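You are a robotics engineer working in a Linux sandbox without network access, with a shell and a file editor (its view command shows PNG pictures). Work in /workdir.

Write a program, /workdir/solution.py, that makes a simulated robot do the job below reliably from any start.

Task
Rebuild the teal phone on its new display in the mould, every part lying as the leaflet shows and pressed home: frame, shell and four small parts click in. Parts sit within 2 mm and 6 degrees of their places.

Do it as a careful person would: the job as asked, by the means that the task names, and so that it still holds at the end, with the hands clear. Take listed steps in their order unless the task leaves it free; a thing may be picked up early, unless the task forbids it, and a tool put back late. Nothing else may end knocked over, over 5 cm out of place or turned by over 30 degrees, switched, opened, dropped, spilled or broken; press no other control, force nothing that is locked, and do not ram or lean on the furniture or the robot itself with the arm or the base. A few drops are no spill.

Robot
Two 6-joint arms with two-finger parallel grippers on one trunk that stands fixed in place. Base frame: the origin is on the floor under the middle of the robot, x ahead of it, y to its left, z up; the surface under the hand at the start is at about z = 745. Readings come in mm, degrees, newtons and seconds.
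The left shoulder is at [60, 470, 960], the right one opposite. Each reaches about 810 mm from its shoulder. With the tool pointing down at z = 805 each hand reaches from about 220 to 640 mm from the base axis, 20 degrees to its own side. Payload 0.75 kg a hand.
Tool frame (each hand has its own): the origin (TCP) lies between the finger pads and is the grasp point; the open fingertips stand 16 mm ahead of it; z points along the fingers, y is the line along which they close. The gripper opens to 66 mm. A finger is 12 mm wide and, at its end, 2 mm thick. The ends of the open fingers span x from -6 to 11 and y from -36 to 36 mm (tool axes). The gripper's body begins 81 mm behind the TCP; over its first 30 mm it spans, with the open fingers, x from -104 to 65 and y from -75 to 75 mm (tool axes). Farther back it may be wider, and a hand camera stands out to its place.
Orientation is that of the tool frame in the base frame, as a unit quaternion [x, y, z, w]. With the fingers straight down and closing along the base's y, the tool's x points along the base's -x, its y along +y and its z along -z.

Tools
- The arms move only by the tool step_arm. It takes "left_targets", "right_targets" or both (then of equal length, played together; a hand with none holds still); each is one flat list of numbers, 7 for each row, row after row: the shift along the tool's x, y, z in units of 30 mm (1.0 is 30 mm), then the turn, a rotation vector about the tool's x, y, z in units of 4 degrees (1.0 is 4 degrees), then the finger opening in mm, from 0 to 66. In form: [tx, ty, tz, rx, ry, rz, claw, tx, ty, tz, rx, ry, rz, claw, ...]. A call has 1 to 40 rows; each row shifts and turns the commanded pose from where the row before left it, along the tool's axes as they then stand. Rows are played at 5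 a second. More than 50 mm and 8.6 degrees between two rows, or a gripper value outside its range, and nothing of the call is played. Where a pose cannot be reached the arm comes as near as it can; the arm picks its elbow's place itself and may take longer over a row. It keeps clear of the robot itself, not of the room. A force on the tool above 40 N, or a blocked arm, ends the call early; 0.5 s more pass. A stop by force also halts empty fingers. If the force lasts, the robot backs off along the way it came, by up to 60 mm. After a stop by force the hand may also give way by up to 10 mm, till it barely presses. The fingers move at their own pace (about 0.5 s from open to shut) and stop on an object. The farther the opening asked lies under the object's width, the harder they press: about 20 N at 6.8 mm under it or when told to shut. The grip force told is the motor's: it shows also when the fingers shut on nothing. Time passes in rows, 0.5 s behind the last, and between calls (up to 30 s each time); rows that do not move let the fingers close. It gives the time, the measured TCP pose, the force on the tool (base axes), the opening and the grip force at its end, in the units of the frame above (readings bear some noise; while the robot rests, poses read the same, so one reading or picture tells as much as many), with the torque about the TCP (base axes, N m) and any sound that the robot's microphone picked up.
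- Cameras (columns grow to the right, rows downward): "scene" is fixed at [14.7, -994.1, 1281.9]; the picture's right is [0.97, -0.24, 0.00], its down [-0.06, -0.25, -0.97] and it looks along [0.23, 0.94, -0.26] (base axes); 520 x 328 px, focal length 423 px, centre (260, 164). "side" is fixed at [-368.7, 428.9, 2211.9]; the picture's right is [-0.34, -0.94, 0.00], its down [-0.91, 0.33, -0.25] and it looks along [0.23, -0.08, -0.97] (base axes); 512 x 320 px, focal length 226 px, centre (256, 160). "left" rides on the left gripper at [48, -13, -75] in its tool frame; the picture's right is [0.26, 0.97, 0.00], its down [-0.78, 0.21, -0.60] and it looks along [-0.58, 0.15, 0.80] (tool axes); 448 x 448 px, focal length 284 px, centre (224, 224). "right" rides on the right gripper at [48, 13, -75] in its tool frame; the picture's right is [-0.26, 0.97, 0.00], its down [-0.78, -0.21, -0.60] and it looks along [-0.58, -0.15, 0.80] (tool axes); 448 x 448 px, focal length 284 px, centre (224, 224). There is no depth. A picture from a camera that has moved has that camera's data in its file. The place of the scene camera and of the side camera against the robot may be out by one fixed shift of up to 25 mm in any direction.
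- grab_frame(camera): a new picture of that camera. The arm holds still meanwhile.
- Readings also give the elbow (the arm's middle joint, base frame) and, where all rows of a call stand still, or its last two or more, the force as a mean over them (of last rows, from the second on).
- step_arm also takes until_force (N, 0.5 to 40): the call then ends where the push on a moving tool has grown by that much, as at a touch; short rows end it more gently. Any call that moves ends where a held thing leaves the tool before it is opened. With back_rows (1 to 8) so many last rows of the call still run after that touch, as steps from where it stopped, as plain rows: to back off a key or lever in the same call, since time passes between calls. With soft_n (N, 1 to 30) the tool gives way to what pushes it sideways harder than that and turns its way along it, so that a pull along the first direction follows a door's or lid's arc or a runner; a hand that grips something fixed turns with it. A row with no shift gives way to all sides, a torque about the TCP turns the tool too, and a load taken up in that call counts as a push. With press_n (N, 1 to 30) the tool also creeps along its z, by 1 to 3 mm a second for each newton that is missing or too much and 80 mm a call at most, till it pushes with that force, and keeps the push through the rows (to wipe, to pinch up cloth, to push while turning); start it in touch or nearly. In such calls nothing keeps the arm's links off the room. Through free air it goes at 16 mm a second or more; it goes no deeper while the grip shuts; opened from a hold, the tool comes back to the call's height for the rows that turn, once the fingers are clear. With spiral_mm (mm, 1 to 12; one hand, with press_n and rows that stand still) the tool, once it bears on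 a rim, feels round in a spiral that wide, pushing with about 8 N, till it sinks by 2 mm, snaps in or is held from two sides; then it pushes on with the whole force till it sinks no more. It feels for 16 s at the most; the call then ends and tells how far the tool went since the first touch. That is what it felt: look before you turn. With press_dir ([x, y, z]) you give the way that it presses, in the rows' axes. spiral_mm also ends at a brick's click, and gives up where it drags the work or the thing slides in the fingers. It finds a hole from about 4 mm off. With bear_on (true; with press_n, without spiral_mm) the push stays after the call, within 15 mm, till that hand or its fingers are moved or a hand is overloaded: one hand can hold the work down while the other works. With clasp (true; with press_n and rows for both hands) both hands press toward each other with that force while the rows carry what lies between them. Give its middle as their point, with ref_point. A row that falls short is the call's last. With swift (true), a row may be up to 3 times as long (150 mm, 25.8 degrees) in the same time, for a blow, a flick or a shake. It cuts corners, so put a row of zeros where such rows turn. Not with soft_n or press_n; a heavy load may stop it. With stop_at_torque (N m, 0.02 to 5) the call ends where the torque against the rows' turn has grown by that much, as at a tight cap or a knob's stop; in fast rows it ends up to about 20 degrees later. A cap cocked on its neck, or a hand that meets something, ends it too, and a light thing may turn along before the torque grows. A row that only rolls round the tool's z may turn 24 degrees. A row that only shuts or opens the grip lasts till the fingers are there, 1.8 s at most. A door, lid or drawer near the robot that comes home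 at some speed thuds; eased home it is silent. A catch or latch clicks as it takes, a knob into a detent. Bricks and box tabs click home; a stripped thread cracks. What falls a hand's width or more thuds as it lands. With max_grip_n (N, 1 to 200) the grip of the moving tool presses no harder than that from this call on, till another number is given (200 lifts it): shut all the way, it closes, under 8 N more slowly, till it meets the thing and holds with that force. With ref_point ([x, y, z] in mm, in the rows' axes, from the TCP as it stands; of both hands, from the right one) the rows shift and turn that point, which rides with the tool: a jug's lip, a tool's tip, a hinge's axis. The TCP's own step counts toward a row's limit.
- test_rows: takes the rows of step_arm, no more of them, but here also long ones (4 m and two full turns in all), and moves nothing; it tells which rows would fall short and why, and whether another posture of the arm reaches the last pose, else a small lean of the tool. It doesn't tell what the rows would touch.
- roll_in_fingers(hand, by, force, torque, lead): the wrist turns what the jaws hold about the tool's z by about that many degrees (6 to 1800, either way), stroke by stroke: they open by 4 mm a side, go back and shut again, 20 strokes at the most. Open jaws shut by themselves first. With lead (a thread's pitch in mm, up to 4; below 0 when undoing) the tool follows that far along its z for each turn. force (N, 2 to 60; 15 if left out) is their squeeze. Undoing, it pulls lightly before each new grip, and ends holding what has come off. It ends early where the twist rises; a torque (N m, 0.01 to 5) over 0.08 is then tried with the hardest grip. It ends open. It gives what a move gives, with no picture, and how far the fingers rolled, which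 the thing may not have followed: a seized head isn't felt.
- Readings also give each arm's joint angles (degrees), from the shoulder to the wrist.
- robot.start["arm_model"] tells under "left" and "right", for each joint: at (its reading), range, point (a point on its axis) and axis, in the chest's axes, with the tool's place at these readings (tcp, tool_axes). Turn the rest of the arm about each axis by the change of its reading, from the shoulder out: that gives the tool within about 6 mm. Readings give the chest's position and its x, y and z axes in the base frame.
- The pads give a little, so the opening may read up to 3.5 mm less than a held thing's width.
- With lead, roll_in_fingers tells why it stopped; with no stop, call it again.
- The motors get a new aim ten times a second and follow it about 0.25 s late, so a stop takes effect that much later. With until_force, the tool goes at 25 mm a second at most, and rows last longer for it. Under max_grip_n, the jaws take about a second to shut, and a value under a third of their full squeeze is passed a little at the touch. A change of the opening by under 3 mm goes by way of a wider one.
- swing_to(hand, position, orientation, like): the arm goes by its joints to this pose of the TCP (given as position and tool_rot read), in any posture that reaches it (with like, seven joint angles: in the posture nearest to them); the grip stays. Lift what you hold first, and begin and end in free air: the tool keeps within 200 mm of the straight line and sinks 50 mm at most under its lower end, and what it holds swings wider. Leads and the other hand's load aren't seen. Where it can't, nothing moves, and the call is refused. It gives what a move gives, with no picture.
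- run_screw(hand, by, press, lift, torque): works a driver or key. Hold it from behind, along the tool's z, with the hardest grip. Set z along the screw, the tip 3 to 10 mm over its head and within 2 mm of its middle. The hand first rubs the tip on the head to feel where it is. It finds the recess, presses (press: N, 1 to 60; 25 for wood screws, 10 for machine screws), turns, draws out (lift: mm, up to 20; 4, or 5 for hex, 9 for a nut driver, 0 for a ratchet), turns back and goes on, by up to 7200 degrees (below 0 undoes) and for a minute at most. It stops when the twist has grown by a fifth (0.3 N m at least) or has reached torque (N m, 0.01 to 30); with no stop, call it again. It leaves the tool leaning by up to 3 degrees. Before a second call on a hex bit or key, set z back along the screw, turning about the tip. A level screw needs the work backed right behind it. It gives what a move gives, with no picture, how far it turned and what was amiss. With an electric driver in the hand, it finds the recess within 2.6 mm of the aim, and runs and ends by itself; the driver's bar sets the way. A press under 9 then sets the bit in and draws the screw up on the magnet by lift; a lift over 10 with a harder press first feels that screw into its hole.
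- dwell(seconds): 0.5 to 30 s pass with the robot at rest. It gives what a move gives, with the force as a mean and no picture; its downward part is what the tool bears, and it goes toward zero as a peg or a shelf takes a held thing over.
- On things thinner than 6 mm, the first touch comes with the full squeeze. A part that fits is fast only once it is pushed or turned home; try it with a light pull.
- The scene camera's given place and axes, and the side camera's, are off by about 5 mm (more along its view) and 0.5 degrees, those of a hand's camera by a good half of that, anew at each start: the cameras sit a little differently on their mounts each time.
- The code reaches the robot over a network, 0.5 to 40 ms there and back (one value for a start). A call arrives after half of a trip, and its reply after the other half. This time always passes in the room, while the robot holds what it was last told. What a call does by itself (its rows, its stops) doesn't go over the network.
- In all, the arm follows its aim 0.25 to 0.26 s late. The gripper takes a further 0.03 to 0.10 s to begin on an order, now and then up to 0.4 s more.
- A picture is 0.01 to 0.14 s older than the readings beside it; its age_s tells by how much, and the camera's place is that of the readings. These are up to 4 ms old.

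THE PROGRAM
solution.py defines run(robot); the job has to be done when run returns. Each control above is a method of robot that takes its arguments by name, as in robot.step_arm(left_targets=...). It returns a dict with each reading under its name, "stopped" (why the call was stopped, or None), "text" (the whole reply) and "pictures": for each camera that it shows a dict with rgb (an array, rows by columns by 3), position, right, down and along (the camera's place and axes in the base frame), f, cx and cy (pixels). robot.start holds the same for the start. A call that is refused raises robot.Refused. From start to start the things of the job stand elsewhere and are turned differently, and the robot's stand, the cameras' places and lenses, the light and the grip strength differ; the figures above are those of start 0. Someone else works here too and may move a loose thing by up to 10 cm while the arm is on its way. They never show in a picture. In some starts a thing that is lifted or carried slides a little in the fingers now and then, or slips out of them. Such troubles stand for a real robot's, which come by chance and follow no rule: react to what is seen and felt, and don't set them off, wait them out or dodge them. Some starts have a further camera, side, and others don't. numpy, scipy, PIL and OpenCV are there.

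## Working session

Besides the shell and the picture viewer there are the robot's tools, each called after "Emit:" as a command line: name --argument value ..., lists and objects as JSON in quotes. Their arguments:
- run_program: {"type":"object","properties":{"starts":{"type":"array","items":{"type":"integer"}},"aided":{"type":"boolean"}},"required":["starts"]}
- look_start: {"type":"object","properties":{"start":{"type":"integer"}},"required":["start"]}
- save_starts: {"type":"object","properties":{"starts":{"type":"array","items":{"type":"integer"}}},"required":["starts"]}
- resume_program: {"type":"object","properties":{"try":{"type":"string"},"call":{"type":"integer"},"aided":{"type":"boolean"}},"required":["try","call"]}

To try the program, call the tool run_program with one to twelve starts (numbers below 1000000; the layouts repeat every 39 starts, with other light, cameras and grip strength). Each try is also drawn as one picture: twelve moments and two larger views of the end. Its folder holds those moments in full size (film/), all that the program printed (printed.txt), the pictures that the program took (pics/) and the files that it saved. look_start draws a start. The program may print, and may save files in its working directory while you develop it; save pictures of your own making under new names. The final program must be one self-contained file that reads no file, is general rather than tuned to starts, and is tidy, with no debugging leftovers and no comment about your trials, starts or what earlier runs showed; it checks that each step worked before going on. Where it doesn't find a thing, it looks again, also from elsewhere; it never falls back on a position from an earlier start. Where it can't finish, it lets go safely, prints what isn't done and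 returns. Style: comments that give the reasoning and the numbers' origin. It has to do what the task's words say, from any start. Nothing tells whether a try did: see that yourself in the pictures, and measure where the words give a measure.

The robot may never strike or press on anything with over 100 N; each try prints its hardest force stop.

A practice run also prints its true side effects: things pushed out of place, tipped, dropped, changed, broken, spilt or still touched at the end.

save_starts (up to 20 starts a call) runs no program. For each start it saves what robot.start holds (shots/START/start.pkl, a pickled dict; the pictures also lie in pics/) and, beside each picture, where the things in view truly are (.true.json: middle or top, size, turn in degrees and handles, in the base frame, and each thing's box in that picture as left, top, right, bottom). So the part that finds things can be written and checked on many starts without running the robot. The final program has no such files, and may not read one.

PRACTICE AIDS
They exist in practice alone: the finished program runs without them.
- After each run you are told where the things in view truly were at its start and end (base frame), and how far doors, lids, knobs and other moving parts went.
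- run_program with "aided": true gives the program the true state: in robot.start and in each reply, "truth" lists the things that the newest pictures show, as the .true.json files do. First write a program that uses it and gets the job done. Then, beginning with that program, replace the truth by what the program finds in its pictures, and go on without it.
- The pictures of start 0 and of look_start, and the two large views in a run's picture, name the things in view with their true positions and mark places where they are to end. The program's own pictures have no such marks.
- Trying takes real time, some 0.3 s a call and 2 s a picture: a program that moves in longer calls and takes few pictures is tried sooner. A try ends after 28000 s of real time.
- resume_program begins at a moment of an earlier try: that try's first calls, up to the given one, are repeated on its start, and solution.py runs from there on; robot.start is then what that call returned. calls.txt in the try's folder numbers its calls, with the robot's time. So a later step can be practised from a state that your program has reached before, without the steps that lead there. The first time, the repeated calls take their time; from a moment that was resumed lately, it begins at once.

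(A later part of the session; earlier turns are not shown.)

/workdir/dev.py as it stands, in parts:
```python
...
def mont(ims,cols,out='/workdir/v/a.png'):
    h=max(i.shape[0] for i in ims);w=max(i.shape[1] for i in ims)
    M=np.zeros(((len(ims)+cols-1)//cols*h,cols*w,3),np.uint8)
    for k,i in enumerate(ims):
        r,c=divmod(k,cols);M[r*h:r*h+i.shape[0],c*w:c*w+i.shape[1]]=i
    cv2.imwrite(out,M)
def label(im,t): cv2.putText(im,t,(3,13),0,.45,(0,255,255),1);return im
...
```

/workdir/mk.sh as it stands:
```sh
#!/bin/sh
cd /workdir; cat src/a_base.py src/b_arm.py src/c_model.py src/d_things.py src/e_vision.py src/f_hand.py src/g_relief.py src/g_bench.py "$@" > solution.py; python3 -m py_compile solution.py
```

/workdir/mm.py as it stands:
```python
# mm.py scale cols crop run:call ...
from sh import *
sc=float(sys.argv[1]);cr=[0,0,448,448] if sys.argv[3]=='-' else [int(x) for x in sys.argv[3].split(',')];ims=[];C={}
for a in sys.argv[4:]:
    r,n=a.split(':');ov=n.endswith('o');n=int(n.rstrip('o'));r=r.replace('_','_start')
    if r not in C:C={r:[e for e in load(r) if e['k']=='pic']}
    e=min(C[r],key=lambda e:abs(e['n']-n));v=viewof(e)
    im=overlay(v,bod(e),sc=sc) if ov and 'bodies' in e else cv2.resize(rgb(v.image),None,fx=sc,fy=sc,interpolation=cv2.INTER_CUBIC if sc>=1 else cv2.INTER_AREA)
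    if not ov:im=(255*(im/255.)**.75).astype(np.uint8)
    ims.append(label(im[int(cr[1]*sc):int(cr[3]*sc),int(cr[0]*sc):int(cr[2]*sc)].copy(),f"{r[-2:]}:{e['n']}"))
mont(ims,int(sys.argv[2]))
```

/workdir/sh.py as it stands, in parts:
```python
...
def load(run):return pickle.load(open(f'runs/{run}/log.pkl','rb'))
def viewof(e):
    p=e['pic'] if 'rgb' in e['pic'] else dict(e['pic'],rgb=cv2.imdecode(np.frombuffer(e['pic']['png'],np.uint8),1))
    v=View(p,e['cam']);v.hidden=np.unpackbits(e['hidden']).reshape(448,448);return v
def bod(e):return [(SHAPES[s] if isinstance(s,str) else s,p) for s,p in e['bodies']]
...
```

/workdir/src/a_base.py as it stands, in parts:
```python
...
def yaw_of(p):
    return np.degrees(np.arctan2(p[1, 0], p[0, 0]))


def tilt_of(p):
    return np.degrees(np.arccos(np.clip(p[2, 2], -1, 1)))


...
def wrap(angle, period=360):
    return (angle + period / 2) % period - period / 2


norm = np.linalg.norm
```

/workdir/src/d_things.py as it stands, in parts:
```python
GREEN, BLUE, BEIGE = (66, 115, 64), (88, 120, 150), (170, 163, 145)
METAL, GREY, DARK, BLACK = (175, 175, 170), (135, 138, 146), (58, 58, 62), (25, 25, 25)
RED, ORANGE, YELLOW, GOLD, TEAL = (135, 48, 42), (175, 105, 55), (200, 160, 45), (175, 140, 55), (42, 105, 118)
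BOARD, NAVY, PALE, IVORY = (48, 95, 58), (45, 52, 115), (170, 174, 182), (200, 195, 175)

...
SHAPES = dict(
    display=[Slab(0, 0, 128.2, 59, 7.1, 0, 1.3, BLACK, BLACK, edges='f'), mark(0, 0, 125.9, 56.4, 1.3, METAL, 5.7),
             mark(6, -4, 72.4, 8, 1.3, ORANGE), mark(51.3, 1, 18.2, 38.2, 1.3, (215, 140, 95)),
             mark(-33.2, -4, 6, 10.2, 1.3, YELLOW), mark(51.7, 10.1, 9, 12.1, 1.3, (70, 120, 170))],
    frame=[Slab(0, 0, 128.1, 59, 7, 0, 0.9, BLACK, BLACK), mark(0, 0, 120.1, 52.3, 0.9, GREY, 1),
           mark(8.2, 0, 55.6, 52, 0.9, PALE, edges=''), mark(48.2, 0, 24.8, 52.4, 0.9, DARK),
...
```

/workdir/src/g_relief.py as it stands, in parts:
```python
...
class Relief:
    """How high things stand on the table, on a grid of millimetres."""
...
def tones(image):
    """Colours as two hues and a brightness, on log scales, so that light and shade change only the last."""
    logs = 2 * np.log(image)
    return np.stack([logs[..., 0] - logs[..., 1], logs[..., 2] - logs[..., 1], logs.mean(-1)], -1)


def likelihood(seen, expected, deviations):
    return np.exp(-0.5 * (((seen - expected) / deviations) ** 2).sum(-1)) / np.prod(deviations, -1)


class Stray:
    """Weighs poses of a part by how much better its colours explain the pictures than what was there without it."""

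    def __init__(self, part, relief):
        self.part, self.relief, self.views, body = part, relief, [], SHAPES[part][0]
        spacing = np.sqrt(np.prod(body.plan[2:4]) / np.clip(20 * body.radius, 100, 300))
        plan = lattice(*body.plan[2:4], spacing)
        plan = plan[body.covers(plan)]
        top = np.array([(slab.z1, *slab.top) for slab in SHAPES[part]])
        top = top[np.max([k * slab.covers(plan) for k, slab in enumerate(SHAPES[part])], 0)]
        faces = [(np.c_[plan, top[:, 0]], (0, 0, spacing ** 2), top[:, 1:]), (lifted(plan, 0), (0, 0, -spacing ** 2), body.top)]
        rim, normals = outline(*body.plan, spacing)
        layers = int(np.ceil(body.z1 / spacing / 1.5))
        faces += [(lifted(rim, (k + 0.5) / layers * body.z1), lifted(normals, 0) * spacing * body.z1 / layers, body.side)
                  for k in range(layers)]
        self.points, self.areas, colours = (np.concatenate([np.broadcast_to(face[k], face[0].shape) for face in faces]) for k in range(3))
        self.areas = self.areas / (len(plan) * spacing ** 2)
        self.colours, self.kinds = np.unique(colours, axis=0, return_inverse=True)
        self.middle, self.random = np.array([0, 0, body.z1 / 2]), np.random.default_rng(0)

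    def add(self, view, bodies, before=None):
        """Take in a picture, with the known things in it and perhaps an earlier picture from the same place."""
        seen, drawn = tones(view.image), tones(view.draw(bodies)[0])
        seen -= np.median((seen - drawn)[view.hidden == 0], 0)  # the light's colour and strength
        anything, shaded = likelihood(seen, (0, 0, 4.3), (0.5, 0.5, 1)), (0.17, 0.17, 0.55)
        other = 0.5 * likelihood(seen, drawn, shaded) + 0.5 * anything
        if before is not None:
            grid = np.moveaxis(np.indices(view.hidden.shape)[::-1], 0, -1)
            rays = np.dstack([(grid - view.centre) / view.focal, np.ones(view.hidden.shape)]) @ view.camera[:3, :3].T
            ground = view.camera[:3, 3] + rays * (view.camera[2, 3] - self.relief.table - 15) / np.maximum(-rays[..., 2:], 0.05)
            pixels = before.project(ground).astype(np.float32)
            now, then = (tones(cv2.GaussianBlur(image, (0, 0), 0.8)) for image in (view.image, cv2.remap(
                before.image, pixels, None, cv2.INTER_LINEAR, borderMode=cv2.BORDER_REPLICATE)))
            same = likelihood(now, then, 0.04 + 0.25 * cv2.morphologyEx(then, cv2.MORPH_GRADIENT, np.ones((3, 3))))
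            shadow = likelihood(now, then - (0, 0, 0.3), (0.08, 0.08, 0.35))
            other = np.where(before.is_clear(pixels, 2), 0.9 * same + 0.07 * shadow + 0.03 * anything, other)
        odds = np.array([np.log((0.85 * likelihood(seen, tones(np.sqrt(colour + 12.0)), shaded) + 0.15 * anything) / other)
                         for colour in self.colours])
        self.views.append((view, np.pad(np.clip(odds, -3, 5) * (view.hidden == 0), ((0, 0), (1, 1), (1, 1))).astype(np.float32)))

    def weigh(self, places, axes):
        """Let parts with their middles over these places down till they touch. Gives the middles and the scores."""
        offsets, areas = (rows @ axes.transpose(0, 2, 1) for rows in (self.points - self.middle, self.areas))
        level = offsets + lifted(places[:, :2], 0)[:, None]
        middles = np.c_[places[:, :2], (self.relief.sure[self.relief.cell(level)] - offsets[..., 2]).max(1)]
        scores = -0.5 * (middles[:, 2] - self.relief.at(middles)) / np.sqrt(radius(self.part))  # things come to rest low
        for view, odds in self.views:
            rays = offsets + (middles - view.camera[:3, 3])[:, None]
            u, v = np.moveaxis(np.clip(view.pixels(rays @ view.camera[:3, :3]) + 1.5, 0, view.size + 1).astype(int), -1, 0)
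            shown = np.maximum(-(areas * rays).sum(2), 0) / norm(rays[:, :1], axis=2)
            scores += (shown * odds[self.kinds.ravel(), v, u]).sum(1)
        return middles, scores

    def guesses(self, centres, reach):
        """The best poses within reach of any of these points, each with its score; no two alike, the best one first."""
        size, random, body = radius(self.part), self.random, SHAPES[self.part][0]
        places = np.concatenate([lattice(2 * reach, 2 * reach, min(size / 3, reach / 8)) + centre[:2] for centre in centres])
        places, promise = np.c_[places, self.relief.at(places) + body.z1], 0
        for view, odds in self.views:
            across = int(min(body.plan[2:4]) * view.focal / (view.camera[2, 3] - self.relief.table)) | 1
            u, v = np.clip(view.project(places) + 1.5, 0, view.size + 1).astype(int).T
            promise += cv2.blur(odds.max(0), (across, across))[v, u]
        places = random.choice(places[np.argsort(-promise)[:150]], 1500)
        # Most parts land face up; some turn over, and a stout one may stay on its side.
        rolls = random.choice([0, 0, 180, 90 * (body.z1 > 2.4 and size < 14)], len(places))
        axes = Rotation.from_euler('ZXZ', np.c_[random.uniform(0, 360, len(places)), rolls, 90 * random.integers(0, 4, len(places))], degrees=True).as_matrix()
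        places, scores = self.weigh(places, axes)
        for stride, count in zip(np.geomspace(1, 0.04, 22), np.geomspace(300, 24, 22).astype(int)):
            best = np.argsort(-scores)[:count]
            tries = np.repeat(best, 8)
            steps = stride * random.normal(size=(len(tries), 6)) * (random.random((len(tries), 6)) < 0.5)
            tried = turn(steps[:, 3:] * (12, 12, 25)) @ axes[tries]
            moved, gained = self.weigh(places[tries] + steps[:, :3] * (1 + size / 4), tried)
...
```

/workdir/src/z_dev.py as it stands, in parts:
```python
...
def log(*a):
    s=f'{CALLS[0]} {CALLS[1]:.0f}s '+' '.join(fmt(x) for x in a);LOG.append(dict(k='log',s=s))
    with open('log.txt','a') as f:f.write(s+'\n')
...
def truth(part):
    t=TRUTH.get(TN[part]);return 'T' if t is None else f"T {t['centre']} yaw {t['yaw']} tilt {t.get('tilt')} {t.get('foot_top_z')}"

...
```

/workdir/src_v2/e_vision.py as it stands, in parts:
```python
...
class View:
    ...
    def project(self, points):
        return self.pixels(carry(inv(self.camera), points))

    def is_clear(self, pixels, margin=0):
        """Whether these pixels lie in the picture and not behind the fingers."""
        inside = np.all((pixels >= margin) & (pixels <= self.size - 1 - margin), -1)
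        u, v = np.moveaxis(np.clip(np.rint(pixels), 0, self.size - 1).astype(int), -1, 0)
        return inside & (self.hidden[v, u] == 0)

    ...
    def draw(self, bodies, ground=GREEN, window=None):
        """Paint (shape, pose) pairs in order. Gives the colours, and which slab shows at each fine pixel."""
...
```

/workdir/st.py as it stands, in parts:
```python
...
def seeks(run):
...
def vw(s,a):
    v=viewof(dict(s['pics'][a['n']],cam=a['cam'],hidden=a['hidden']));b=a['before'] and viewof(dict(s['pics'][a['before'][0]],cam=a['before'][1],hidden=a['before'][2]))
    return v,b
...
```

```bash
cd /workdir; cp -r src src_v3; cat sh.py; cat > sl.py <<'E'
from st import *
import glob
for d in sorted(glob.glob('runs/030_*')):
    r=d[5:].replace('_start','_');seen={}
    for s in seeks(r):
        T=s.get('T');g=s['G'][-1]['G'][0]
        key=(s['part'],T and tuple(T['centre']))
        seen[key]=seen.get(key,0)+1
        if seen[key]>1:continue
        print(r,s['G'][-1]['n']+1,s['part'],len(s['adds']),'got',round(g[0],1),g[1][:3,3].round().astype(int).tolist(),round(tilt_of(g[1])),'T',T and (T['centre'],T.get('tilt'),T.get('foot_top_z')))
E
python3 sl.py
```

```text
# usage: sh.py run scale cols crop(x0,y0,x1,y1|-) overlay(0/1) calls...   (negative = from the end)
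from dev import *
def load(run):return pickle.load(open(f'runs/{run}/log.pkl','rb'))
def viewof(e):
    p=e['pic'] if 'rgb' in e['pic'] else dict(e['pic'],rgb=cv2.imdecode(np.frombuffer(e['pic']['png'],np.uint8),1))
    v=View(p,e['cam']);v.hidden=np.unpackbits(e['hidden']).reshape(448,448);return v
def bod(e):return [(SHAPES[s] if isinstance(s,str) else s,p) for s,p in e['bodies']]
if __name__=='__main__':
    P=[e for e in load(sys.argv[1]) if e['k']=='pic'];sc=float(sys.argv[2]);cr=[0,0,448,448] if sys.argv[4]=='-' else [int(x) for x in sys.argv[4].split(',')]
    ims=[]
    for a in sys.argv[6:]:
        a=int(a);e=P[a] if a<0 else min(P,key=lambda e:abs(e['n']-a));v=viewof(e)
        im=overlay(v,bod(e),sc=sc) if sys.argv[5]=='1' and 'bodies' in e else cv2.resize(rgb(v.image),None,fx=sc,fy=sc,interpolation=cv2.INTER_CUBIC if sc>=1 else cv2.INTER_AREA)
        ims.append(label(im[int(cr[1]*sc):int(cr[3]*sc),int(cr[0]*sc):int(cr[2]*sc)].copy(),str(e['n'])))
    mont(ims,int(sys.argv[3]))
030_0 128 display 7 got 20.6 [388, 152, 745] 2 T ([388.0, 152.0, 746.0], 0, [745.0, 747.0])
030_0 258 frame 8 got 18.9 [312, 116, 744] 0 T ([312.0, 116.0, 747.0], 0, [745.0, 750.0])
030_0 294 frame 5 got 10.7 [311, 116, 745] 0 T ([312.0, 115.0, 747.0], 0, [745.0, 750.0])
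030_0 428 vib 7 got 18.1 [291, -149, 744] 11 T ([291.0, -150.0, 747.0], 0, [745.0, 749.0])
030_0 477 vib 8 got 3.7 [291, -80, 773] 112 T ([289.0, -81.0, 775.0], 90, [770.0, 779.0])
030_0 551 selfie 11 got 6.6 [262, 14, 773] 155 T ([262.0, 16.0, 774.0], 2, [772.0, 777.0])
030_0 600 ear 8 got 15.1 [354, -220, 749] 12 T ([354.0, -221.0, 752.0], 0, [750.0, 754.0])
030_0 990 charge 15 got -0.1 [326, -297, 743] 0 T ([483.0, -233.0, 760.0], 0, [758.0, 762.0])
030_0 1053 speaker 8 got 8.2 [272, -87, 769] 8 T ([271.0, -87.0, 774.0], 8, [771.0, 778.0])
030_0 1309 shell 8 got 13.2 [572, 317, 765] 178 T ([571.0, 320.0, 761.0], 6, [751.0, 772.0])
030_12 200 frame 8 got 7.3 [450, 311, 759] 2 T ([452.0, 313.0, 760.0], 0, [758.0, 763.0])
030_12 472 ear 8 got 16.8 [367, -69, 745] 17 T ([371.0, -79.0, 747.0], 0, [745.0, 749.0])
030_12 883 charge 16 got 0.1 [344, -314, 749] 28 T ([499.0, -267.0, 760.0], 0, [758.0, 762.0])
030_12 1299 glass 9 got 17.6 [373, -159, 744] 8 T ([376.0, -168.0, 746.0], 0, [745.0, 748.0])
030_2 783 charge 16 got 0.1 [343, -313, 749] 27 T ([505.0, -252.0, 760.0], 0, [758.0, 762.0])
030_26 931 batt 8 got 21.4 [301, -148, 752] 19 T ([305.0, -152.0, 756.0], 19, [745.0, 767.0])
030_3 206 frame 8 got 24.3 [386, 162, 743] 0 T ([385.0, 162.0, 747.0], 0, [745.0, 750.0])
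030_3 249 frame 6 got 18.1 [336, 126, 743] 0 T ([335.0, 126.0, 747.0], 0, [745.0, 750.0])
030_3 361 vib 7 got 17.7 [342, -114, 748] 160 T ([340.0, -111.0, 747.0], 180, [745.0, 749.0])
030_3 734 cam 7 got 20.3 [360, -58, 743] 5 T ([360.0, -55.0, 747.0], 0, [745.0, 749.0])
030_3 772 cam 5 got 15.2 [317, -17, 757] 10 T ([318.0, -14.0, 761.0], 0, [759.0, 763.0])
030_3 897 charge 16 got 0.1 [344, -325, 747] 25 T ([503.0, -250.0, 760.0], 0, [758.0, 762.0])
030_3 956 speaker 8 got 13.3 [303, -124, 762] 170 T ([303.0, -122.0, 761.0], 180, [759.0, 763.0])
030_3 1029 jack 15 got 6.3 [340, -114, 750] 117 T ([323.0, -103.0, 761.0], 0, [759.0, 763.0])
030_3 1092 batt 8 got 21.7 [368, -100, 743] 1 T ([368.0, -97.0, 747.0], 0, [745.0, 750.0])
030_3 1209 shell 8 got 21.0 [364, 128, 744] 0 T ([363.0, 129.0, 749.0], 0, [745.0, 752.0])
030_3 1253 shell 5 got 14.4 [275, 26, 776] 156 T ([276.0, 24.0, 772.0], 20, [745.0, 799.0])
030_5 204 frame 7 got 9.8 [292, 58, 762] 16 T ([295.0, 64.0, 766.0], 16, [745.0, 788.0])
030_5 238 frame 4 got 4.9 [296, 28, 771] 1 T ([299.0, 34.0, 774.0], 0, [772.0, 777.0])
030_5 377 vib 7 got 6.7 [299, -58, 769] 3 T ([298.0, -58.0, 772.0], 0, [770.0, 774.0])
030_5 413 vib 5 got 6.0 [296, -50, 769] 2 T ([296.0, -49.0, 772.0], 0, [770.0, 774.0])
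030_5 516 selfie 9 got 9.8 [367, -257, 754] 161 T ([365.0, -256.0, 752.0], 0, [750.0, 755.0])
030_5 599 ear 18 got 3.5 [278, -62, 773] 171 T ([338.0, 5.0, 761.0], 180, [759.0, 763.0])
030_5 713 shield 8 got 15.1 [392, -245, 750] 1 T ([390.0, -244.0, 751.0], 0, [750.0, 752.0])
030_5 748 shield 4 got 12.3 [441, -238, 750] 0 T ([438.0, -237.0, 751.0], 0, [750.0, 752.0])
030_5 1012 charge 7 got 3.5 [297, -78, 773] 21 T ([295.0, -78.0, 776.0], 23, [770.0, 783.0])
030_5 1114 speaker 7 got 6.8 [298, -121, 758] 4 T ([296.0, -121.0, 761.0], 0, [759.0, 763.0])
030_5 1149 speaker 4 got 6.5 [285, -91, 771] 2 T ([283.0, -91.0, 774.0], 1, [772.0, 777.0])
030_5 1244 jack 8 got 24.4 [378, -281, 750] 16 T ([376.0, -281.0, 752.0], 0, [750.0, 754.0])
030_5 1371 batt 8 got 6.9 [297, -87, 775] 1 T ([295.0, -88.0, 777.0], 0, [775.0, 780.0])
030_5 1404 batt 4 got 6.9 [293, -70, 774] 7 T ([291.0, -70.0, 776.0], 7, [770.0, 783.0])
030_5 1652 glass 10 got 17.1 [374, -11, 747] 179 T ([375.0, -11.0, 746.0], 180, [745.0, 748.0])
030_6 124 display 8 got 4.7 [431, 322, 756] 10 T ([349.0, 302.0, 746.0], 0, [745.0, 747.0])
030_6 222 display 7 got 8.2 [284, 22, 771] 1 T ([289.0, 29.0, 773.0], 0, [772.0, 774.0])
030_6 332 frame 8 got 20.6 [348, 125, 744] 0 T ([353.0, 132.0, 747.0], 0, [745.0, 750.0])
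030_6 519 selfie 9 got 6.3 [315, -76, 775] 175 T ([322.0, -86.0, 774.0], 180, [772.0, 777.0])
030_6 639 main 7 got 12.2 [372, -55, 744] 0 T ([379.0, -66.0, 746.0], 0, [745.0, 747.0])
030_6 678 main 5 got 7.2 [350, -32, 752] 19 T ([358.0, -42.0, 754.0], 19, [745.0, 764.0])
030_6 725 main 4 got 4.3 [372, -35, 744] 0 T ([379.0, -45.0, 746.0], 0, [745.0, 748.0])
030_6 827 shield 8 got 10.1 [422, -245, 758] 0 T ([424.0, -257.0, 759.0], 0, [758.0, 760.0])
030_6 892 shield 8 got 14.0 [269, 10, 771] 1 T ([278.0, 2.0, 774.0], 5, [771.0, 776.0])
030_6 1015 cam 7 got 12.2 [315, -24, 757] 11 T ([325.0, -34.0, 761.0], 0, [759.0, 763.0])
030_6 1113 charge 8 got 7.8 [468, -248, 749] 1 T ([471.0, -261.0, 752.0], 0, [750.0, 754.0])
030_6 1174 charge 16 got -0.1 [308, -325, 743] 0 T ([469.0, -261.0, 752.0], 0, [750.0, 754.0])
030_6 1232 speaker 8 got 23.9 [318, -180, 744] 5 T ([323.0, -190.0, 747.0], 0, [745.0, 749.0])
030_6 1337 jack 8 got 25.2 [331, -222, 744] 17 T ([335.0, -231.0, 747.0], 0, [745.0, 749.0])
030_6 1740 batt 8 got 13.2 [486, -279, 758] 5 T ([488.0, -293.0, 760.0], 0, [758.0, 763.0])
030_6 2017 glass 10 got 15.6 [446, -166, 749] 3 T ([450.0, -178.0, 751.0], 0, [750.0, 753.0])
030_7 130 display 7 got 19.9 [398, 170, 744] 0 T ([401.0, 171.0, 746.0], 0, [745.0, 747.0])
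```

```bash
cd /workdir; cat > df.py <<'E'
from st import *
ims=[]
for a in sys.argv[1:]:
    r,n=a.split(':');s=[s for s in seeks(r) if s['n']<int(n)][-1];T=np.array(s['T']['centre']);k=0
    for ad in s['adds']:
        v,b=vw(s,ad)
        if b is None:continue
        if not v.is_clear(v.project(T),10) or k>=2:continue
        k+=1
        grid = np.moveaxis(np.indices(v.hidden.shape)[::-1], 0, -1)
        rays = np.dstack([(grid - v.centre) / v.focal, np.ones(v.hidden.shape)]) @ v.camera[:3, :3].T
        ground = v.camera[:3, 3] + rays * (v.camera[2, 3] - 760) / np.maximum(-rays[..., 2:], 0.05)
        px=b.project(ground).astype(np.float32);then=cv2.remap(b.image,px,None,cv2.INTER_LINEAR,borderMode=cv2.BORDER_REPLICATE)
        d=np.clip(128+ (v.image-then)*60,0,255).astype(np.uint8)
        h=70;c=np.clip(v.project(T),h,448-h).astype(int)
        for im in(rgb(v.image),d):ims.append(label(cv2.resize(im[c[1]-h:c[1]+h,c[0]-h:c[0]+h],(280,280),interpolation=cv2.INTER_CUBIC),a[4:]))
mont(ims,4)
E
python3 df.py 030_3:1029 030_5:599 030_5:1012 030_0:551
```

```text
(no output)
```

View /workdir/v/a.png

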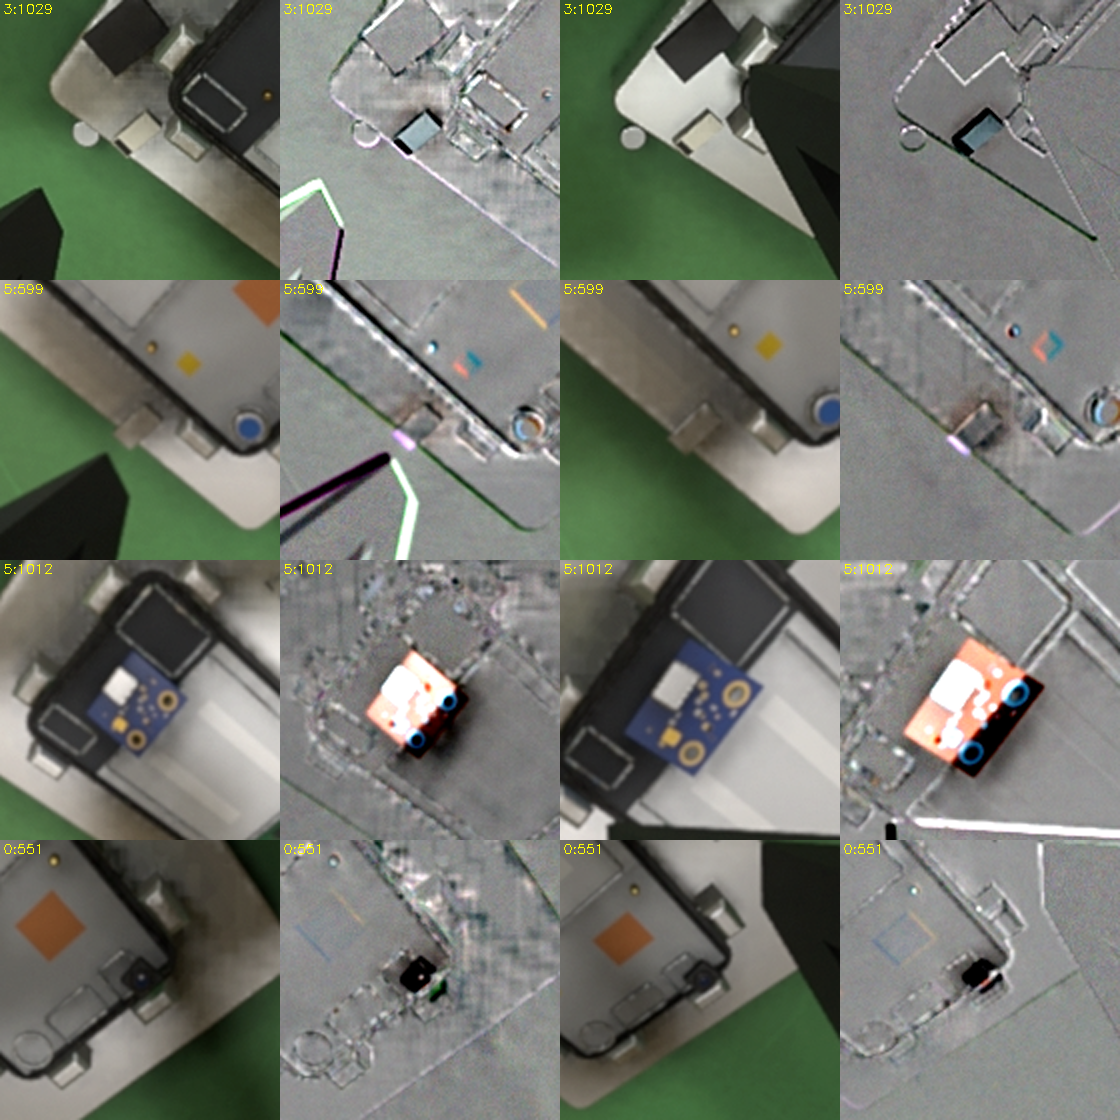

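```bash
cd /workdir; cat dev.py; cat > col.py <<'E'
from sh import *
import glob,collections
D=collections.defaultdict(list)
for d in sorted(glob.glob('runs/030_*'))[:8]:
    P=[e for e in load(d[5:]) if e['k']=='pic' and 'bodies' in e and e['share']>.65]
    for e in P[::7]:
        v=viewof(e);B=bod(e);im,own=v.draw(B);own=own[2::4,2::4];seen=tones(v.image);dr=tones(im)
        seen-=np.median((seen-dr)[v.hidden==0],0);ok=(cv2.erode(own,np.ones((3,3)))==cv2.dilate(own,np.ones((3,3))))&(v.hidden==0);n=0
        for (name,_),(sl,_) in zip(e['bodies'],B):
            for k,s in enumerate(sl):
                n+=1;m=ok&(own==n)&(np.abs(dr-tones(np.sqrt(np.array(s.top)+12.))).max(-1)<.08)
                if m.sum()>6 and isinstance(name,str) and (name not in('modules','panels','posts') or k<2):D[name,k].append(np.median(seen[m],0))
for (name,k),a in D.items():
    a=np.array(a);m=np.median(a,0);g=m[2]-(m[0]+m[1])/3;c=np.exp([g+m[0],g,g+m[1]])-12
    print(name,k,len(a),SHAPES[name][k].top,'->',c.round().astype(int),'sd',(1.48*np.median(np.abs(a-m),0)).round(2))
E
python3 col.py
```

```text
import pickle,json,sys,time,glob,os
for f in ['a_base','b_arm','c_model','d_things','e_vision','f_hand','g_relief','g_bench']: exec(open(f'/workdir/src/{f}.py').read())
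PL={'vib':(-78,-78),'ear':(-32,-78),'selfie':(14,-78),'jack':(66,-78),'glass':(80,-22),'speaker':(28,-22),'shield':(-26,-22),'cam':(-78,-22),'main':(-72,56),'charge':(-16,56),'batt':(58,56)}
PP={'display':(0,-90),'frame':(0,0),'shell':(0,90)}
def group(n):
    if n=='mould': return [(SHAPES[n],np.eye(4))]
    return [(SHAPES[n],np.eye(4))]+[(SHAPES[k],flat(*xy,13)) for k,xy in (PL if n=='modules' else PP).items()]
def rough_hide(v,h):
    P=np.array([[[0,135],[140,128],[140,168],[10,448],[0,448]],[[312,172],[292,204],[335,448],[448,448],[448,240]]])
    if h=='right':P[...,0]=447-P[...,0]
    cv2.fillPoly(v.hidden,[P[0]],1);cv2.fillPoly(v.hidden,[P[1]],1);v.hidden=cv2.dilate(v.hidden,np.ones((9,9)))
def rgb(im): return np.clip(im**2-12,0,255).astype(np.uint8)[...,::-1].copy()
def overlay(v,bodies,wanted=None,sc=2,ground=GREEN):
    im=cv2.resize(rgb(v.image),None,fx=sc,fy=sc,interpolation=cv2.INTER_CUBIC)
    e=Edges(v,bodies,range(len(bodies)) if wanted is None else wanted,2)
    if len(e.points):
        f,w=e.match(np.zeros(len(e.points)),.7)
        for p,k in zip(e.pixels,w):
            cv2.circle(im,tuple(np.rint(((p+.5)*sc-.5)*16).astype(int)),12,(0,255,0) if k>.15 else (0,0,255),-1,cv2.LINE_AA,4)
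    return im
def mont(ims,cols,out='/workdir/v/a.png'):
    h=max(i.shape[0] for i in ims);w=max(i.shape[1] for i in ims)
    M=np.zeros(((len(ims)+cols-1)//cols*h,cols*w,3),np.uint8)
    for k,i in enumerate(ims):
        r,c=divmod(k,cols);M[r*h:r*h+i.shape[0],c*w:c*w+i.shape[1]]=i
    cv2.imwrite(out,M)
def label(im,t): cv2.putText(im,t,(3,13),0,.45,(0,255,255),1);return im
np.set_printoptions(suppress=True,precision=2,linewidth=160)
panels 0 27 (170, 163, 145) -> [140 143 122] sd [0.04 0.04 0.09]
display 1 20 (175, 175, 170) -> [112 117 107] sd [0.03 0.02 0.23]
display 2 17 (175, 105, 55) -> [128  79  39] sd [0.05 0.1  0.17]
display 3 17 (215, 140, 95) -> [194 156 123] sd [0.06 0.05 0.2 ]
display 4 16 (200, 160, 45) -> [110  94  40] sd [0.02 0.03 0.09]
display 5 15 (70, 120, 170) -> [ 99 148 170] sd [0.11 0.07 0.36]
frame 1 97 (135, 138, 146) -> [113 125 116] sd [0.05 0.03 0.15]
frame 2 105 (170, 174, 182) -> [153 168 156] sd [0.04 0.04 0.18]
frame 3 92 (58, 58, 62) -> [56 63 59] sd [0.04 0.05 0.27]
frame 4 55 (175, 105, 55) -> [141  97  54] sd [0.04 0.05 0.12]
frame 6 87 (200, 204, 208) -> [188 204 188] sd [0.03 0.04 0.18]
frame 7 86 (200, 204, 208) -> [173 187 172] sd [0.04 0.04 0.16]
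frame 8 101 (25, 25, 25) -> [27 30 26] sd [0.05 0.04 0.19]
shell 0 30 (42, 105, 118) -> [39 93 92] sd [0.12 0.03 0.09]
shell 2 18 (58, 58, 62) -> [35 40 36] sd [0.04 0.02 0.31]
modules 0 46 (88, 120, 150) -> [ 86 117 135] sd [0.   0.09 0.02]
vib 1 28 (45, 85, 160) -> [ 46  83 130] sd [0.06 0.05 0.12]
ear 1 37 (140, 38, 35) -> [121  48  41] sd [0.09 0.06 0.18]
selfie 0 38 (45, 45, 45) -> [40 46 42] sd [0.04 0.06 0.24]
jack 0 34 (200, 195, 175) -> [161 174 146] sd [0.02 0.04 0.13]
cam 1 41 (50, 50, 52) -> [42 45 40] sd [0.03 0.07 0.31]
shield 0 55 (175, 175, 170) -> [168 183 165] sd [0.03 0.04 0.23]
shield 1 54 (175, 105, 55) -> [153 105  52] sd [0.05 0.04 0.26]
speaker 0 45 (45, 45, 45) -> [42 47 42] sd [0.02 0.07 0.13]
speaker 1 44 (175, 175, 170) -> [141 156 139] sd [0.03 0.03 0.2 ]
glass 1 23 (25, 25, 25) -> [16 18 20] sd [0.02 0.13 0.4 ]
main 0 53 (48, 95, 58) -> [47 84 55] sd [0.2  0.11 0.15]
main 6 44 (58, 58, 62) -> [49 55 48] sd [0.05 0.03 0.19]
main 8 15 (58, 58, 62) -> [37 41 36] sd [0.02 0.02 0.21]
main 9 15 (58, 58, 62) -> [37 41 36] sd [0.02 0.02 0.21]
charge 0 47 (45, 52, 115) -> [47 61 90] sd [0.08 0.19 0.14]
charge 6 42 (175, 175, 170) -> [141 155 139] sd [0.02 0.03 0.2 ]
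batt 0 39 (50, 50, 50) -> [50 55 50] sd [0.01 0.04 0.13]
batt 1 38 (200, 160, 45) -> [172 148  44] sd [0.01 0.14 0.09]
display 0 17 (25, 25, 25) -> [17 17 12] sd [0.06 0.07 0.55]
frame 0 98 (25, 25, 25) -> [41 45 39] sd [0.05 0.03 0.3 ]
mould 0 98 (175, 175, 170) -> [165 180 159] sd [0.04 0.02 0.27]
posts 1 57 (135, 138, 146) -> [147 160 143] sd [0.05 0.03 0.27]
frame 5 36 (160, 142, 40) -> [140 132  36] sd [0.04 0.21 0.23]
posts 0 66 (135, 138, 146) -> [117 128 111] sd [0.04 0.04 0.38]
vib 0 16 (175, 175, 170) -> [151 166 160] sd [0.05 0.04 0.27]
modules 1 8 (88, 120, 150) -> [60 83 98] sd [0.01 0.06 0.16]
ear 0 29 (175, 175, 170) -> [134 149 139] sd [0.05 0.06 0.27]
main 1 36 (205, 180, 110) -> [163 156  88] sd [0.04 0.04 0.16]
main 2 33 (205, 180, 110) -> [154 146  81] sd [0.05 0.04 0.09]
main 3 22 (58, 58, 62) -> [83 84 42] sd [0.09 0.23 0.51]
main 4 25 (58, 58, 62) -> [62 61 15] sd [0.09 0.2  0.37]
main 5 37 (140, 145, 120) -> [114 125 101] sd [0.03 0.07 0.17]
main 7 7 (175, 175, 170) -> [149 163 152] sd [0.01 0.01 0.05]
cam 0 33 (175, 140, 55) -> [137 126  62] sd [0.06 0.13 0.51]
charge 1 22 (190, 165, 105) -> [140 137 103] sd [0.03 0.12 0.4 ]
charge 2 21 (190, 165, 105) -> [139 136 101] sd [0.03 0.13 0.26]
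charge 3 14 (58, 58, 62) -> [77 88 66] sd [0.21 0.59 0.51]
charge 4 13 (58, 58, 62) -> [82 82 67] sd [0.17 0.52 0.36]
charge 5 26 (175, 140, 55) -> [184 174  97] sd [0.04 0.1  0.41]
panels 1 1 (170, 163, 145) -> [131 134 110] sd [0. 0. 0.]
selfie 1 17 (25, 32, 70) -> [20 29 41] sd [0.12 0.15 0.2 ]
glass 0 2 (175, 175, 170) -> [211 232 238] sd [0.   0.02 0.  ]
jack 1 8 (58, 58, 62) -> [49 56 50] sd [0.01 0.09 0.24]
shell 1 13 (200, 195, 175) -> [154 160 105] sd [0.03 0.05 0.14]
```

```bash
cd /workdir; sed -i 's/^GREEN, BLUE, BEIGE = (66, 115, 64)/GREEN, BLUE, BEIGE = (73, 115, 70)/' src/c_model.py; sed -i 's/print(name,k,len(a),SHAPES\[name\]\[k\].top,/len(a)>9 and print(name,k,SHAPES[name][k].top,/' col.py; python3 col.py | sed 's/ sd.*//' | paste - - | column -t -s$'\t'; python3 mm.py 3 4 150,100,260,210 030_5:1008 030_5:1011 030_6:1110 030_6:1112 030_0:548 030_0:550 030_5:513 030_5:515 030_6:516 030_6:518 030_0:474 030_0:476
```

```text
bash: column: command not found
```

View /workdir/v/a.png

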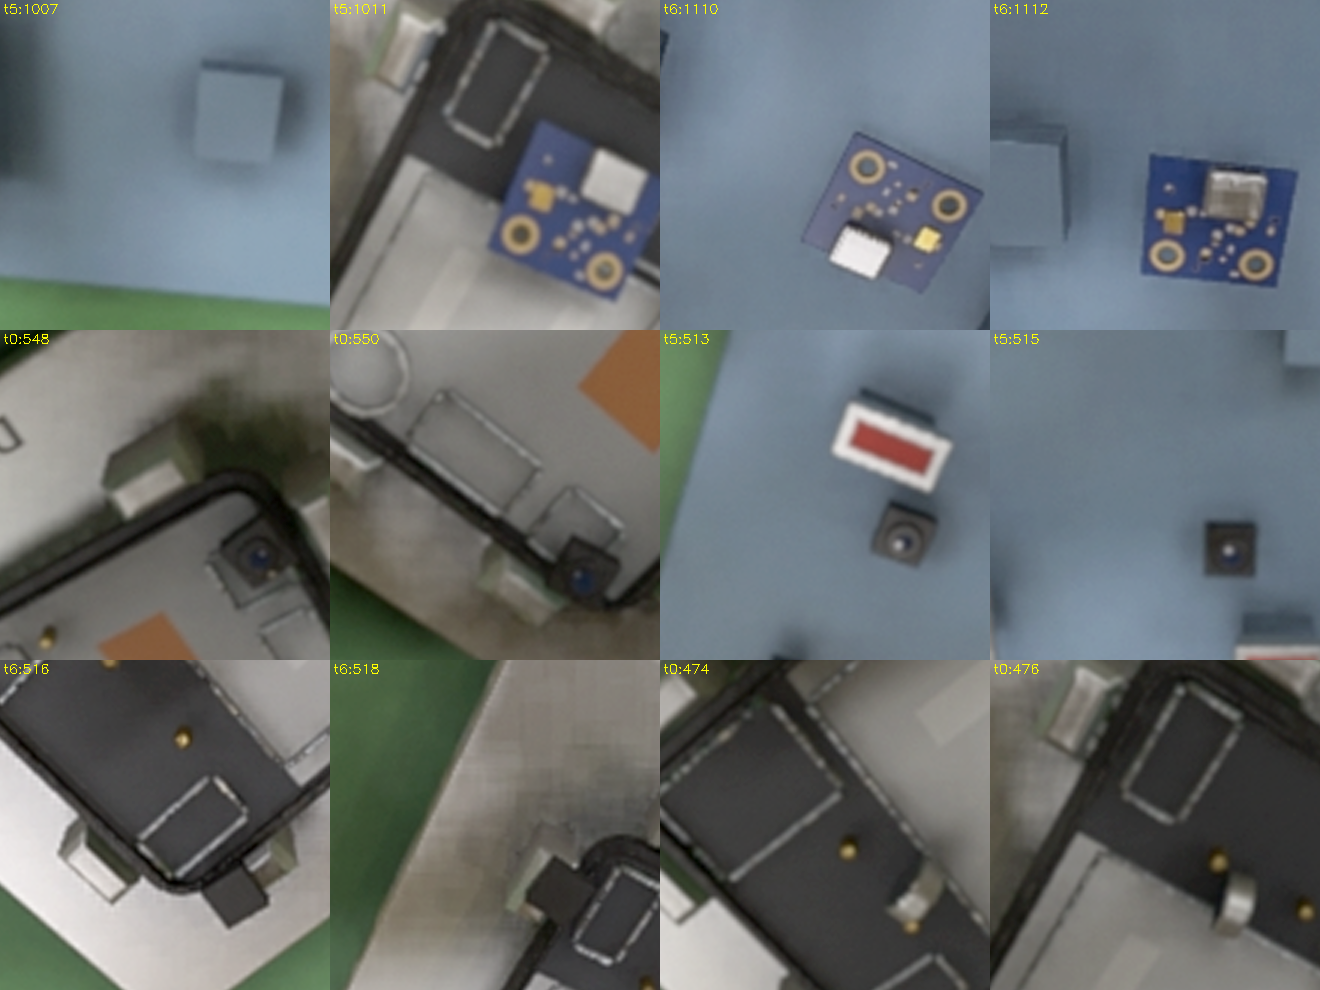

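```bash
cd /workdir; python3 - <<'E'
import re
def sub(f,a,b,n=1):
    s=open(f).read();assert s.count(a)>=1,(f,a);open(f,'w').write(s.replace(a,b) if n==0 else s.replace(a,b,n))
f='src/c_model.py'
sub(f,"GREEN, BLUE, BEIGE = (73, 115, 70), (88, 120, 150), (170, 163, 145)","GREEN, BLUE, BEIGE = (73, 115, 70), (92, 120, 145), (160, 152, 138)")
sub(f,"(135, 48, 42), (175, 105, 55), (200, 160, 45), (175, 140, 55), (42, 105, 118)","(135, 48, 42), (170, 105, 56), (195, 155, 48), (170, 138, 68), (46, 98, 108)")
sub(f,"(48, 95, 58), (45, 52, 115), (170, 174, 182), (200, 195, 175)","(52, 90, 60), (52, 62, 106), (170, 172, 176), (190, 186, 170)")
sub(f,"(175, 175, 170), (135, 138, 146)","(170, 170, 167), (130, 132, 135)")
f='src/d_things.py'
sub(f,"(45, 85, 160)","(50, 85, 148)");sub(f,"(140, 38, 35)","RED");sub(f,"(25, 32, 70)","(24, 30, 54)")
f='src/g_relief.py'
s=open(f).read()
a=s.index("        self.colours, self.kinds = np.unique");b=s.index("        if before is not None:")
s=s[:a]+'''        self.colours, self.kinds = np.unique(colours, axis=0, return_inverse=True)
        # Only the marks tell a part's face from its plain back, so they count for a third of it however small they are.
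        self.plain = np.all(self.colours == body.top, 1).argmax()
        marked = np.any(self.colours != body.top, 1) & np.any(self.colours != body.side, 1)
        self.stress = marked * max(0.33 / np.any(top[:, 1:] != body.top, 1).mean() - 1, 0)
        self.middle, self.random = np.array([0, 0, body.z1 / 2]), np.random.default_rng(0)

    def add(self, view, bodies, before=None):
        """Take in a picture, with the known things in it and perhaps an earlier picture from the same place."""
        seen, drawn = tones(view.image), tones(view.draw(bodies)[0])
        seen -= np.median((seen - drawn)[view.hidden == 0], 0)  # the light's colour and strength
        anything = likelihood(seen, (0, 0, 4.3), (0.5, 0.5, 1))
        other = 0.5 * resemblance(seen, drawn) + 0.5 * anything
'''+s[b:]
a=s.index("        odds = np.array([np.log((0.85");b=s.index("    def weigh")
s=s[:a]+'''        odds = []
        for colour in tones(np.sqrt(self.colours + 12.0)):
            fitting = 0.85 * resemblance(seen, colour) + 0.15 * anything
            # Where the ground has the part's own colour, an unchanged pixel speaks neither for nor against it.
            odds.append(np.clip(np.log(fitting / np.minimum(other, resemblance(colour, colour))), -3, 5))
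        odds += self.stress[:, None, None] * (odds - odds[self.plain])
        self.views.append((view, np.pad(odds * (view.hidden == 0), ((0, 0), (1, 1), (1, 1))).astype(np.float32)))

'''+s[b:]
s=s.replace('''class Stray:''','''def resemblance(seen, expected):
    """The likelihood of tones where a colour is expected. Cameras differ more on strong hues than on greys."""
    return likelihood(seen, expected, (0.08, 0.08, 0.5) + np.abs(expected) * (0.2, 0.2, 0))


class Stray:''')
s=s.replace('''            promise += cv2.blur(odds.max(0), (across, across))[v, u]''','''            promise += cv2.blur(np.minimum(odds.max(0), 5), (across, across))[v, u]''')
s=s.replace('''        # Most parts land face up; some turn over, and a stout one may stay on its side.
        rolls = random.choice([0, 0, 180, 90 * (body.z1 > 2.4 and size < 14)], len(places))''','''        # A small part may turn over as it falls, and a stout one may stay on its side.
        rolls = random.choice([0, 0, 180 * (size < 20), 90 * (size < 14)], len(places))''')
open(f,'w').write(s)
E
cat > se.py <<'E'
# offline evaluation of all logged seeks
from st import *
import glob,multiprocessing as mp
def one(r):
    out=[];seen=set()
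    for s in seeks(r):
        T=s.get('T');key=(s['part'],T and tuple(T['centre']))
        if key in seen or (len(sys.argv)>1 and s['part'] not in sys.argv[1:]):continue
        seen.add(key);c=np.array(T['centre']);A=s['adds']
        def rebuild(B):
            res=[]
            for sl,p in B:
                m=[k for k,v in SHAPES.items() if len(v)==len(sl) and np.allclose(v[0].plan,sl[0].plan)];res.append((SHAPES[m[0]] if m else sl,p))
            return res
        S=Stray(s['part'],Relief(rebuild(A[0]['bodies']),A[0]['table']));k=0;line=f"{r[4:]}:{s['G'][-1]['n']+1} {s['part']} T{T.get('tilt')}"
        for g in s['G'][:2]:
            for ad in A[k:g['nv']]:v,b=vw(s,ad);S.add(v,rebuild(ad['bodies']),b)
            k=g['nv'];t=time.process_time();G=S.guesses(g['centres'],g['reach'])
            def d(x):
                q=x[:3,3]-c;return '*' if norm(q[:2])<18 else ''
            line+=' | '+' '.join(f"{d(y)}{x:.1f}/{tilt_of(y):.0f}" for x,y in G[:3])
        out.append(line+f" y{wrap(yaw_of(G[0][1])-T['yaw']):.0f}")
    return out
with mp.Pool(2) as p:
    for o in p.imap(one,[d[5:].replace('_start','_') for d in sorted(glob.glob('runs/030_*'))]):
        for l in o:print(l,flush=True)
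E
OMP_NUM_THREADS=1 timeout 570 python3 se.py
```

```text
Traceback (most recent call last):
  File "<stdin>", line 5, in <module>
  File "<stdin>", line 3, in sub
AssertionError: ('src/c_model.py', 'GREEN, BLUE, BEIGE = (73, 115, 70), (88, 120, 150), (170, 163, 145)')
multiprocessing.pool.RemoteTraceback: 
"""
Traceback (most recent call last):
  File "/workdir/se.py", line 15, in one
    S=Stray(s['part'],Relief(rebuild(A[0]['bodies']),A[0]['table']));k=0;line=f"{r[4:]}:{s['G'][-1]['n']+1} {s['part']} T{T.get('tilt')}"
                             ~~~~~~~^^^^^^^^^^^^^^^^
  File "/workdir/se.py", line 13, in rebuild
    m=[k for k,v in SHAPES.items() if len(v)==len(sl) and np.allclose(v[0].plan,sl[0].plan)];res.append((SHAPES[m[0]] if m else sl,p))
                                                                                ^^^^^^^^^^
AttributeError: 'str' object has no attribute 'plan'
"""

The above exception was the direct cause of the following exception:

Traceback (most recent call last):
  File "/workdir/se.py", line 25, in <module>
    for o in p.imap(one,[d[5:].replace('_start','_') for d in sorted(glob.glob('runs/030_*'))]):
             ~~~~~~^^^^^^^^^^^^^^^^^^^^^^^^^^^^^^^^^^^^^^^^^^^^^^^^^^^^^^^^^^^^^^^^^^^^^^^^^^^^
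AttributeError: 'str' object has no attribute 'plan'
```

```bash
cd /workdir; grep -n "^GREEN" src/*.py; sed -i 's/^GREEN, BLUE, BEIGE = (66, 115, 64)/GREEN, BLUE, BEIGE = (73, 115, 70)/' src/*.py; python3 col.py | sed 's/ sd.*//' | paste - - -
```

```text
src/d_things.py:1:GREEN, BLUE, BEIGE = (66, 115, 64), (88, 120, 150), (170, 163, 145)
panels 0 (170, 163, 145) -> [142 140 124]	display 1 (175, 175, 170) -> [115 116 110]	display 2 (175, 105, 55) -> [133  78  40]
display 3 (215, 140, 95) -> [201 154 125]	display 4 (200, 160, 45) -> [113  93  41]	display 5 (70, 120, 170) -> [107 148 177]
frame 1 (135, 138, 146) -> [119 123 120]	frame 2 (170, 174, 182) -> [161 166 162]	frame 3 (58, 58, 62) -> [58 61 61]
frame 4 (175, 105, 55) -> [149  97  57]	frame 6 (200, 204, 208) -> [196 200 194]	frame 7 (200, 204, 208) -> [184 187 182]
frame 8 (25, 25, 25) -> [29 30 28]	shell 0 (42, 105, 118) -> [42 93 96]	shell 2 (58, 58, 62) -> [37 40 38]
modules 0 (88, 120, 150) -> [ 88 118 142]	vib 1 (45, 85, 160) -> [ 48  82 137]	ear 1 (140, 38, 35) -> [124  47  43]
selfie 0 (45, 45, 45) -> [44 46 45]	jack 0 (200, 195, 175) -> [170 173 157]	cam 1 (50, 50, 52) -> [45 45 44]
shield 0 (175, 175, 170) -> [174 180 174]	shield 1 (175, 105, 55) -> [160 104  54]	speaker 0 (45, 45, 45) -> [44 46 45]
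speaker 1 (175, 175, 170) -> [148 153 147]	glass 1 (25, 25, 25) -> [18 18 23]	main 0 (48, 95, 58) -> [50 83 59]
main 6 (58, 58, 62) -> [52 53 51]	main 8 (58, 58, 62) -> [40 40 39]	main 9 (58, 58, 62) -> [41 41 40]
charge 0 (45, 52, 115) -> [49 61 94]	charge 6 (175, 175, 170) -> [149 155 148]	batt 0 (50, 50, 50) -> [52 55 54]
batt 1 (200, 160, 45) -> [179 147  48]	display 0 (25, 25, 25) -> [17 16 13]	frame 0 (25, 25, 25) -> [43 44 42]
mould 0 (175, 175, 170) -> [173 176 167]	posts 1 (135, 138, 146) -> [157 161 152]	frame 5 (160, 142, 40) -> [148 130  39]
posts 0 (135, 138, 146) -> [124 126 118]	vib 0 (175, 175, 170) -> [160 165 169]	ear 0 (175, 175, 170) -> [144 148 148]
main 1 (205, 180, 110) -> [173 155  94]	main 2 (205, 180, 110) -> [162 143  86]	main 3 (58, 58, 62) -> [87 81 44]
main 4 (58, 58, 62) -> [65 59 16]	main 5 (140, 145, 120) -> [120 124 108]	cam 0 (175, 140, 55) -> [145 126  66]
charge 1 (190, 165, 105) -> [147 138 108]	charge 2 (190, 165, 105) -> [141 132 104]	charge 3 (58, 58, 62) -> [83 86 67]
charge 4 (58, 58, 62) -> [84 81 66]	charge 5 (175, 140, 55) -> [199 175 100]	selfie 1 (25, 32, 70) -> [21 28 44]
shell 1 (200, 195, 175) -> [166 162 110]		
```

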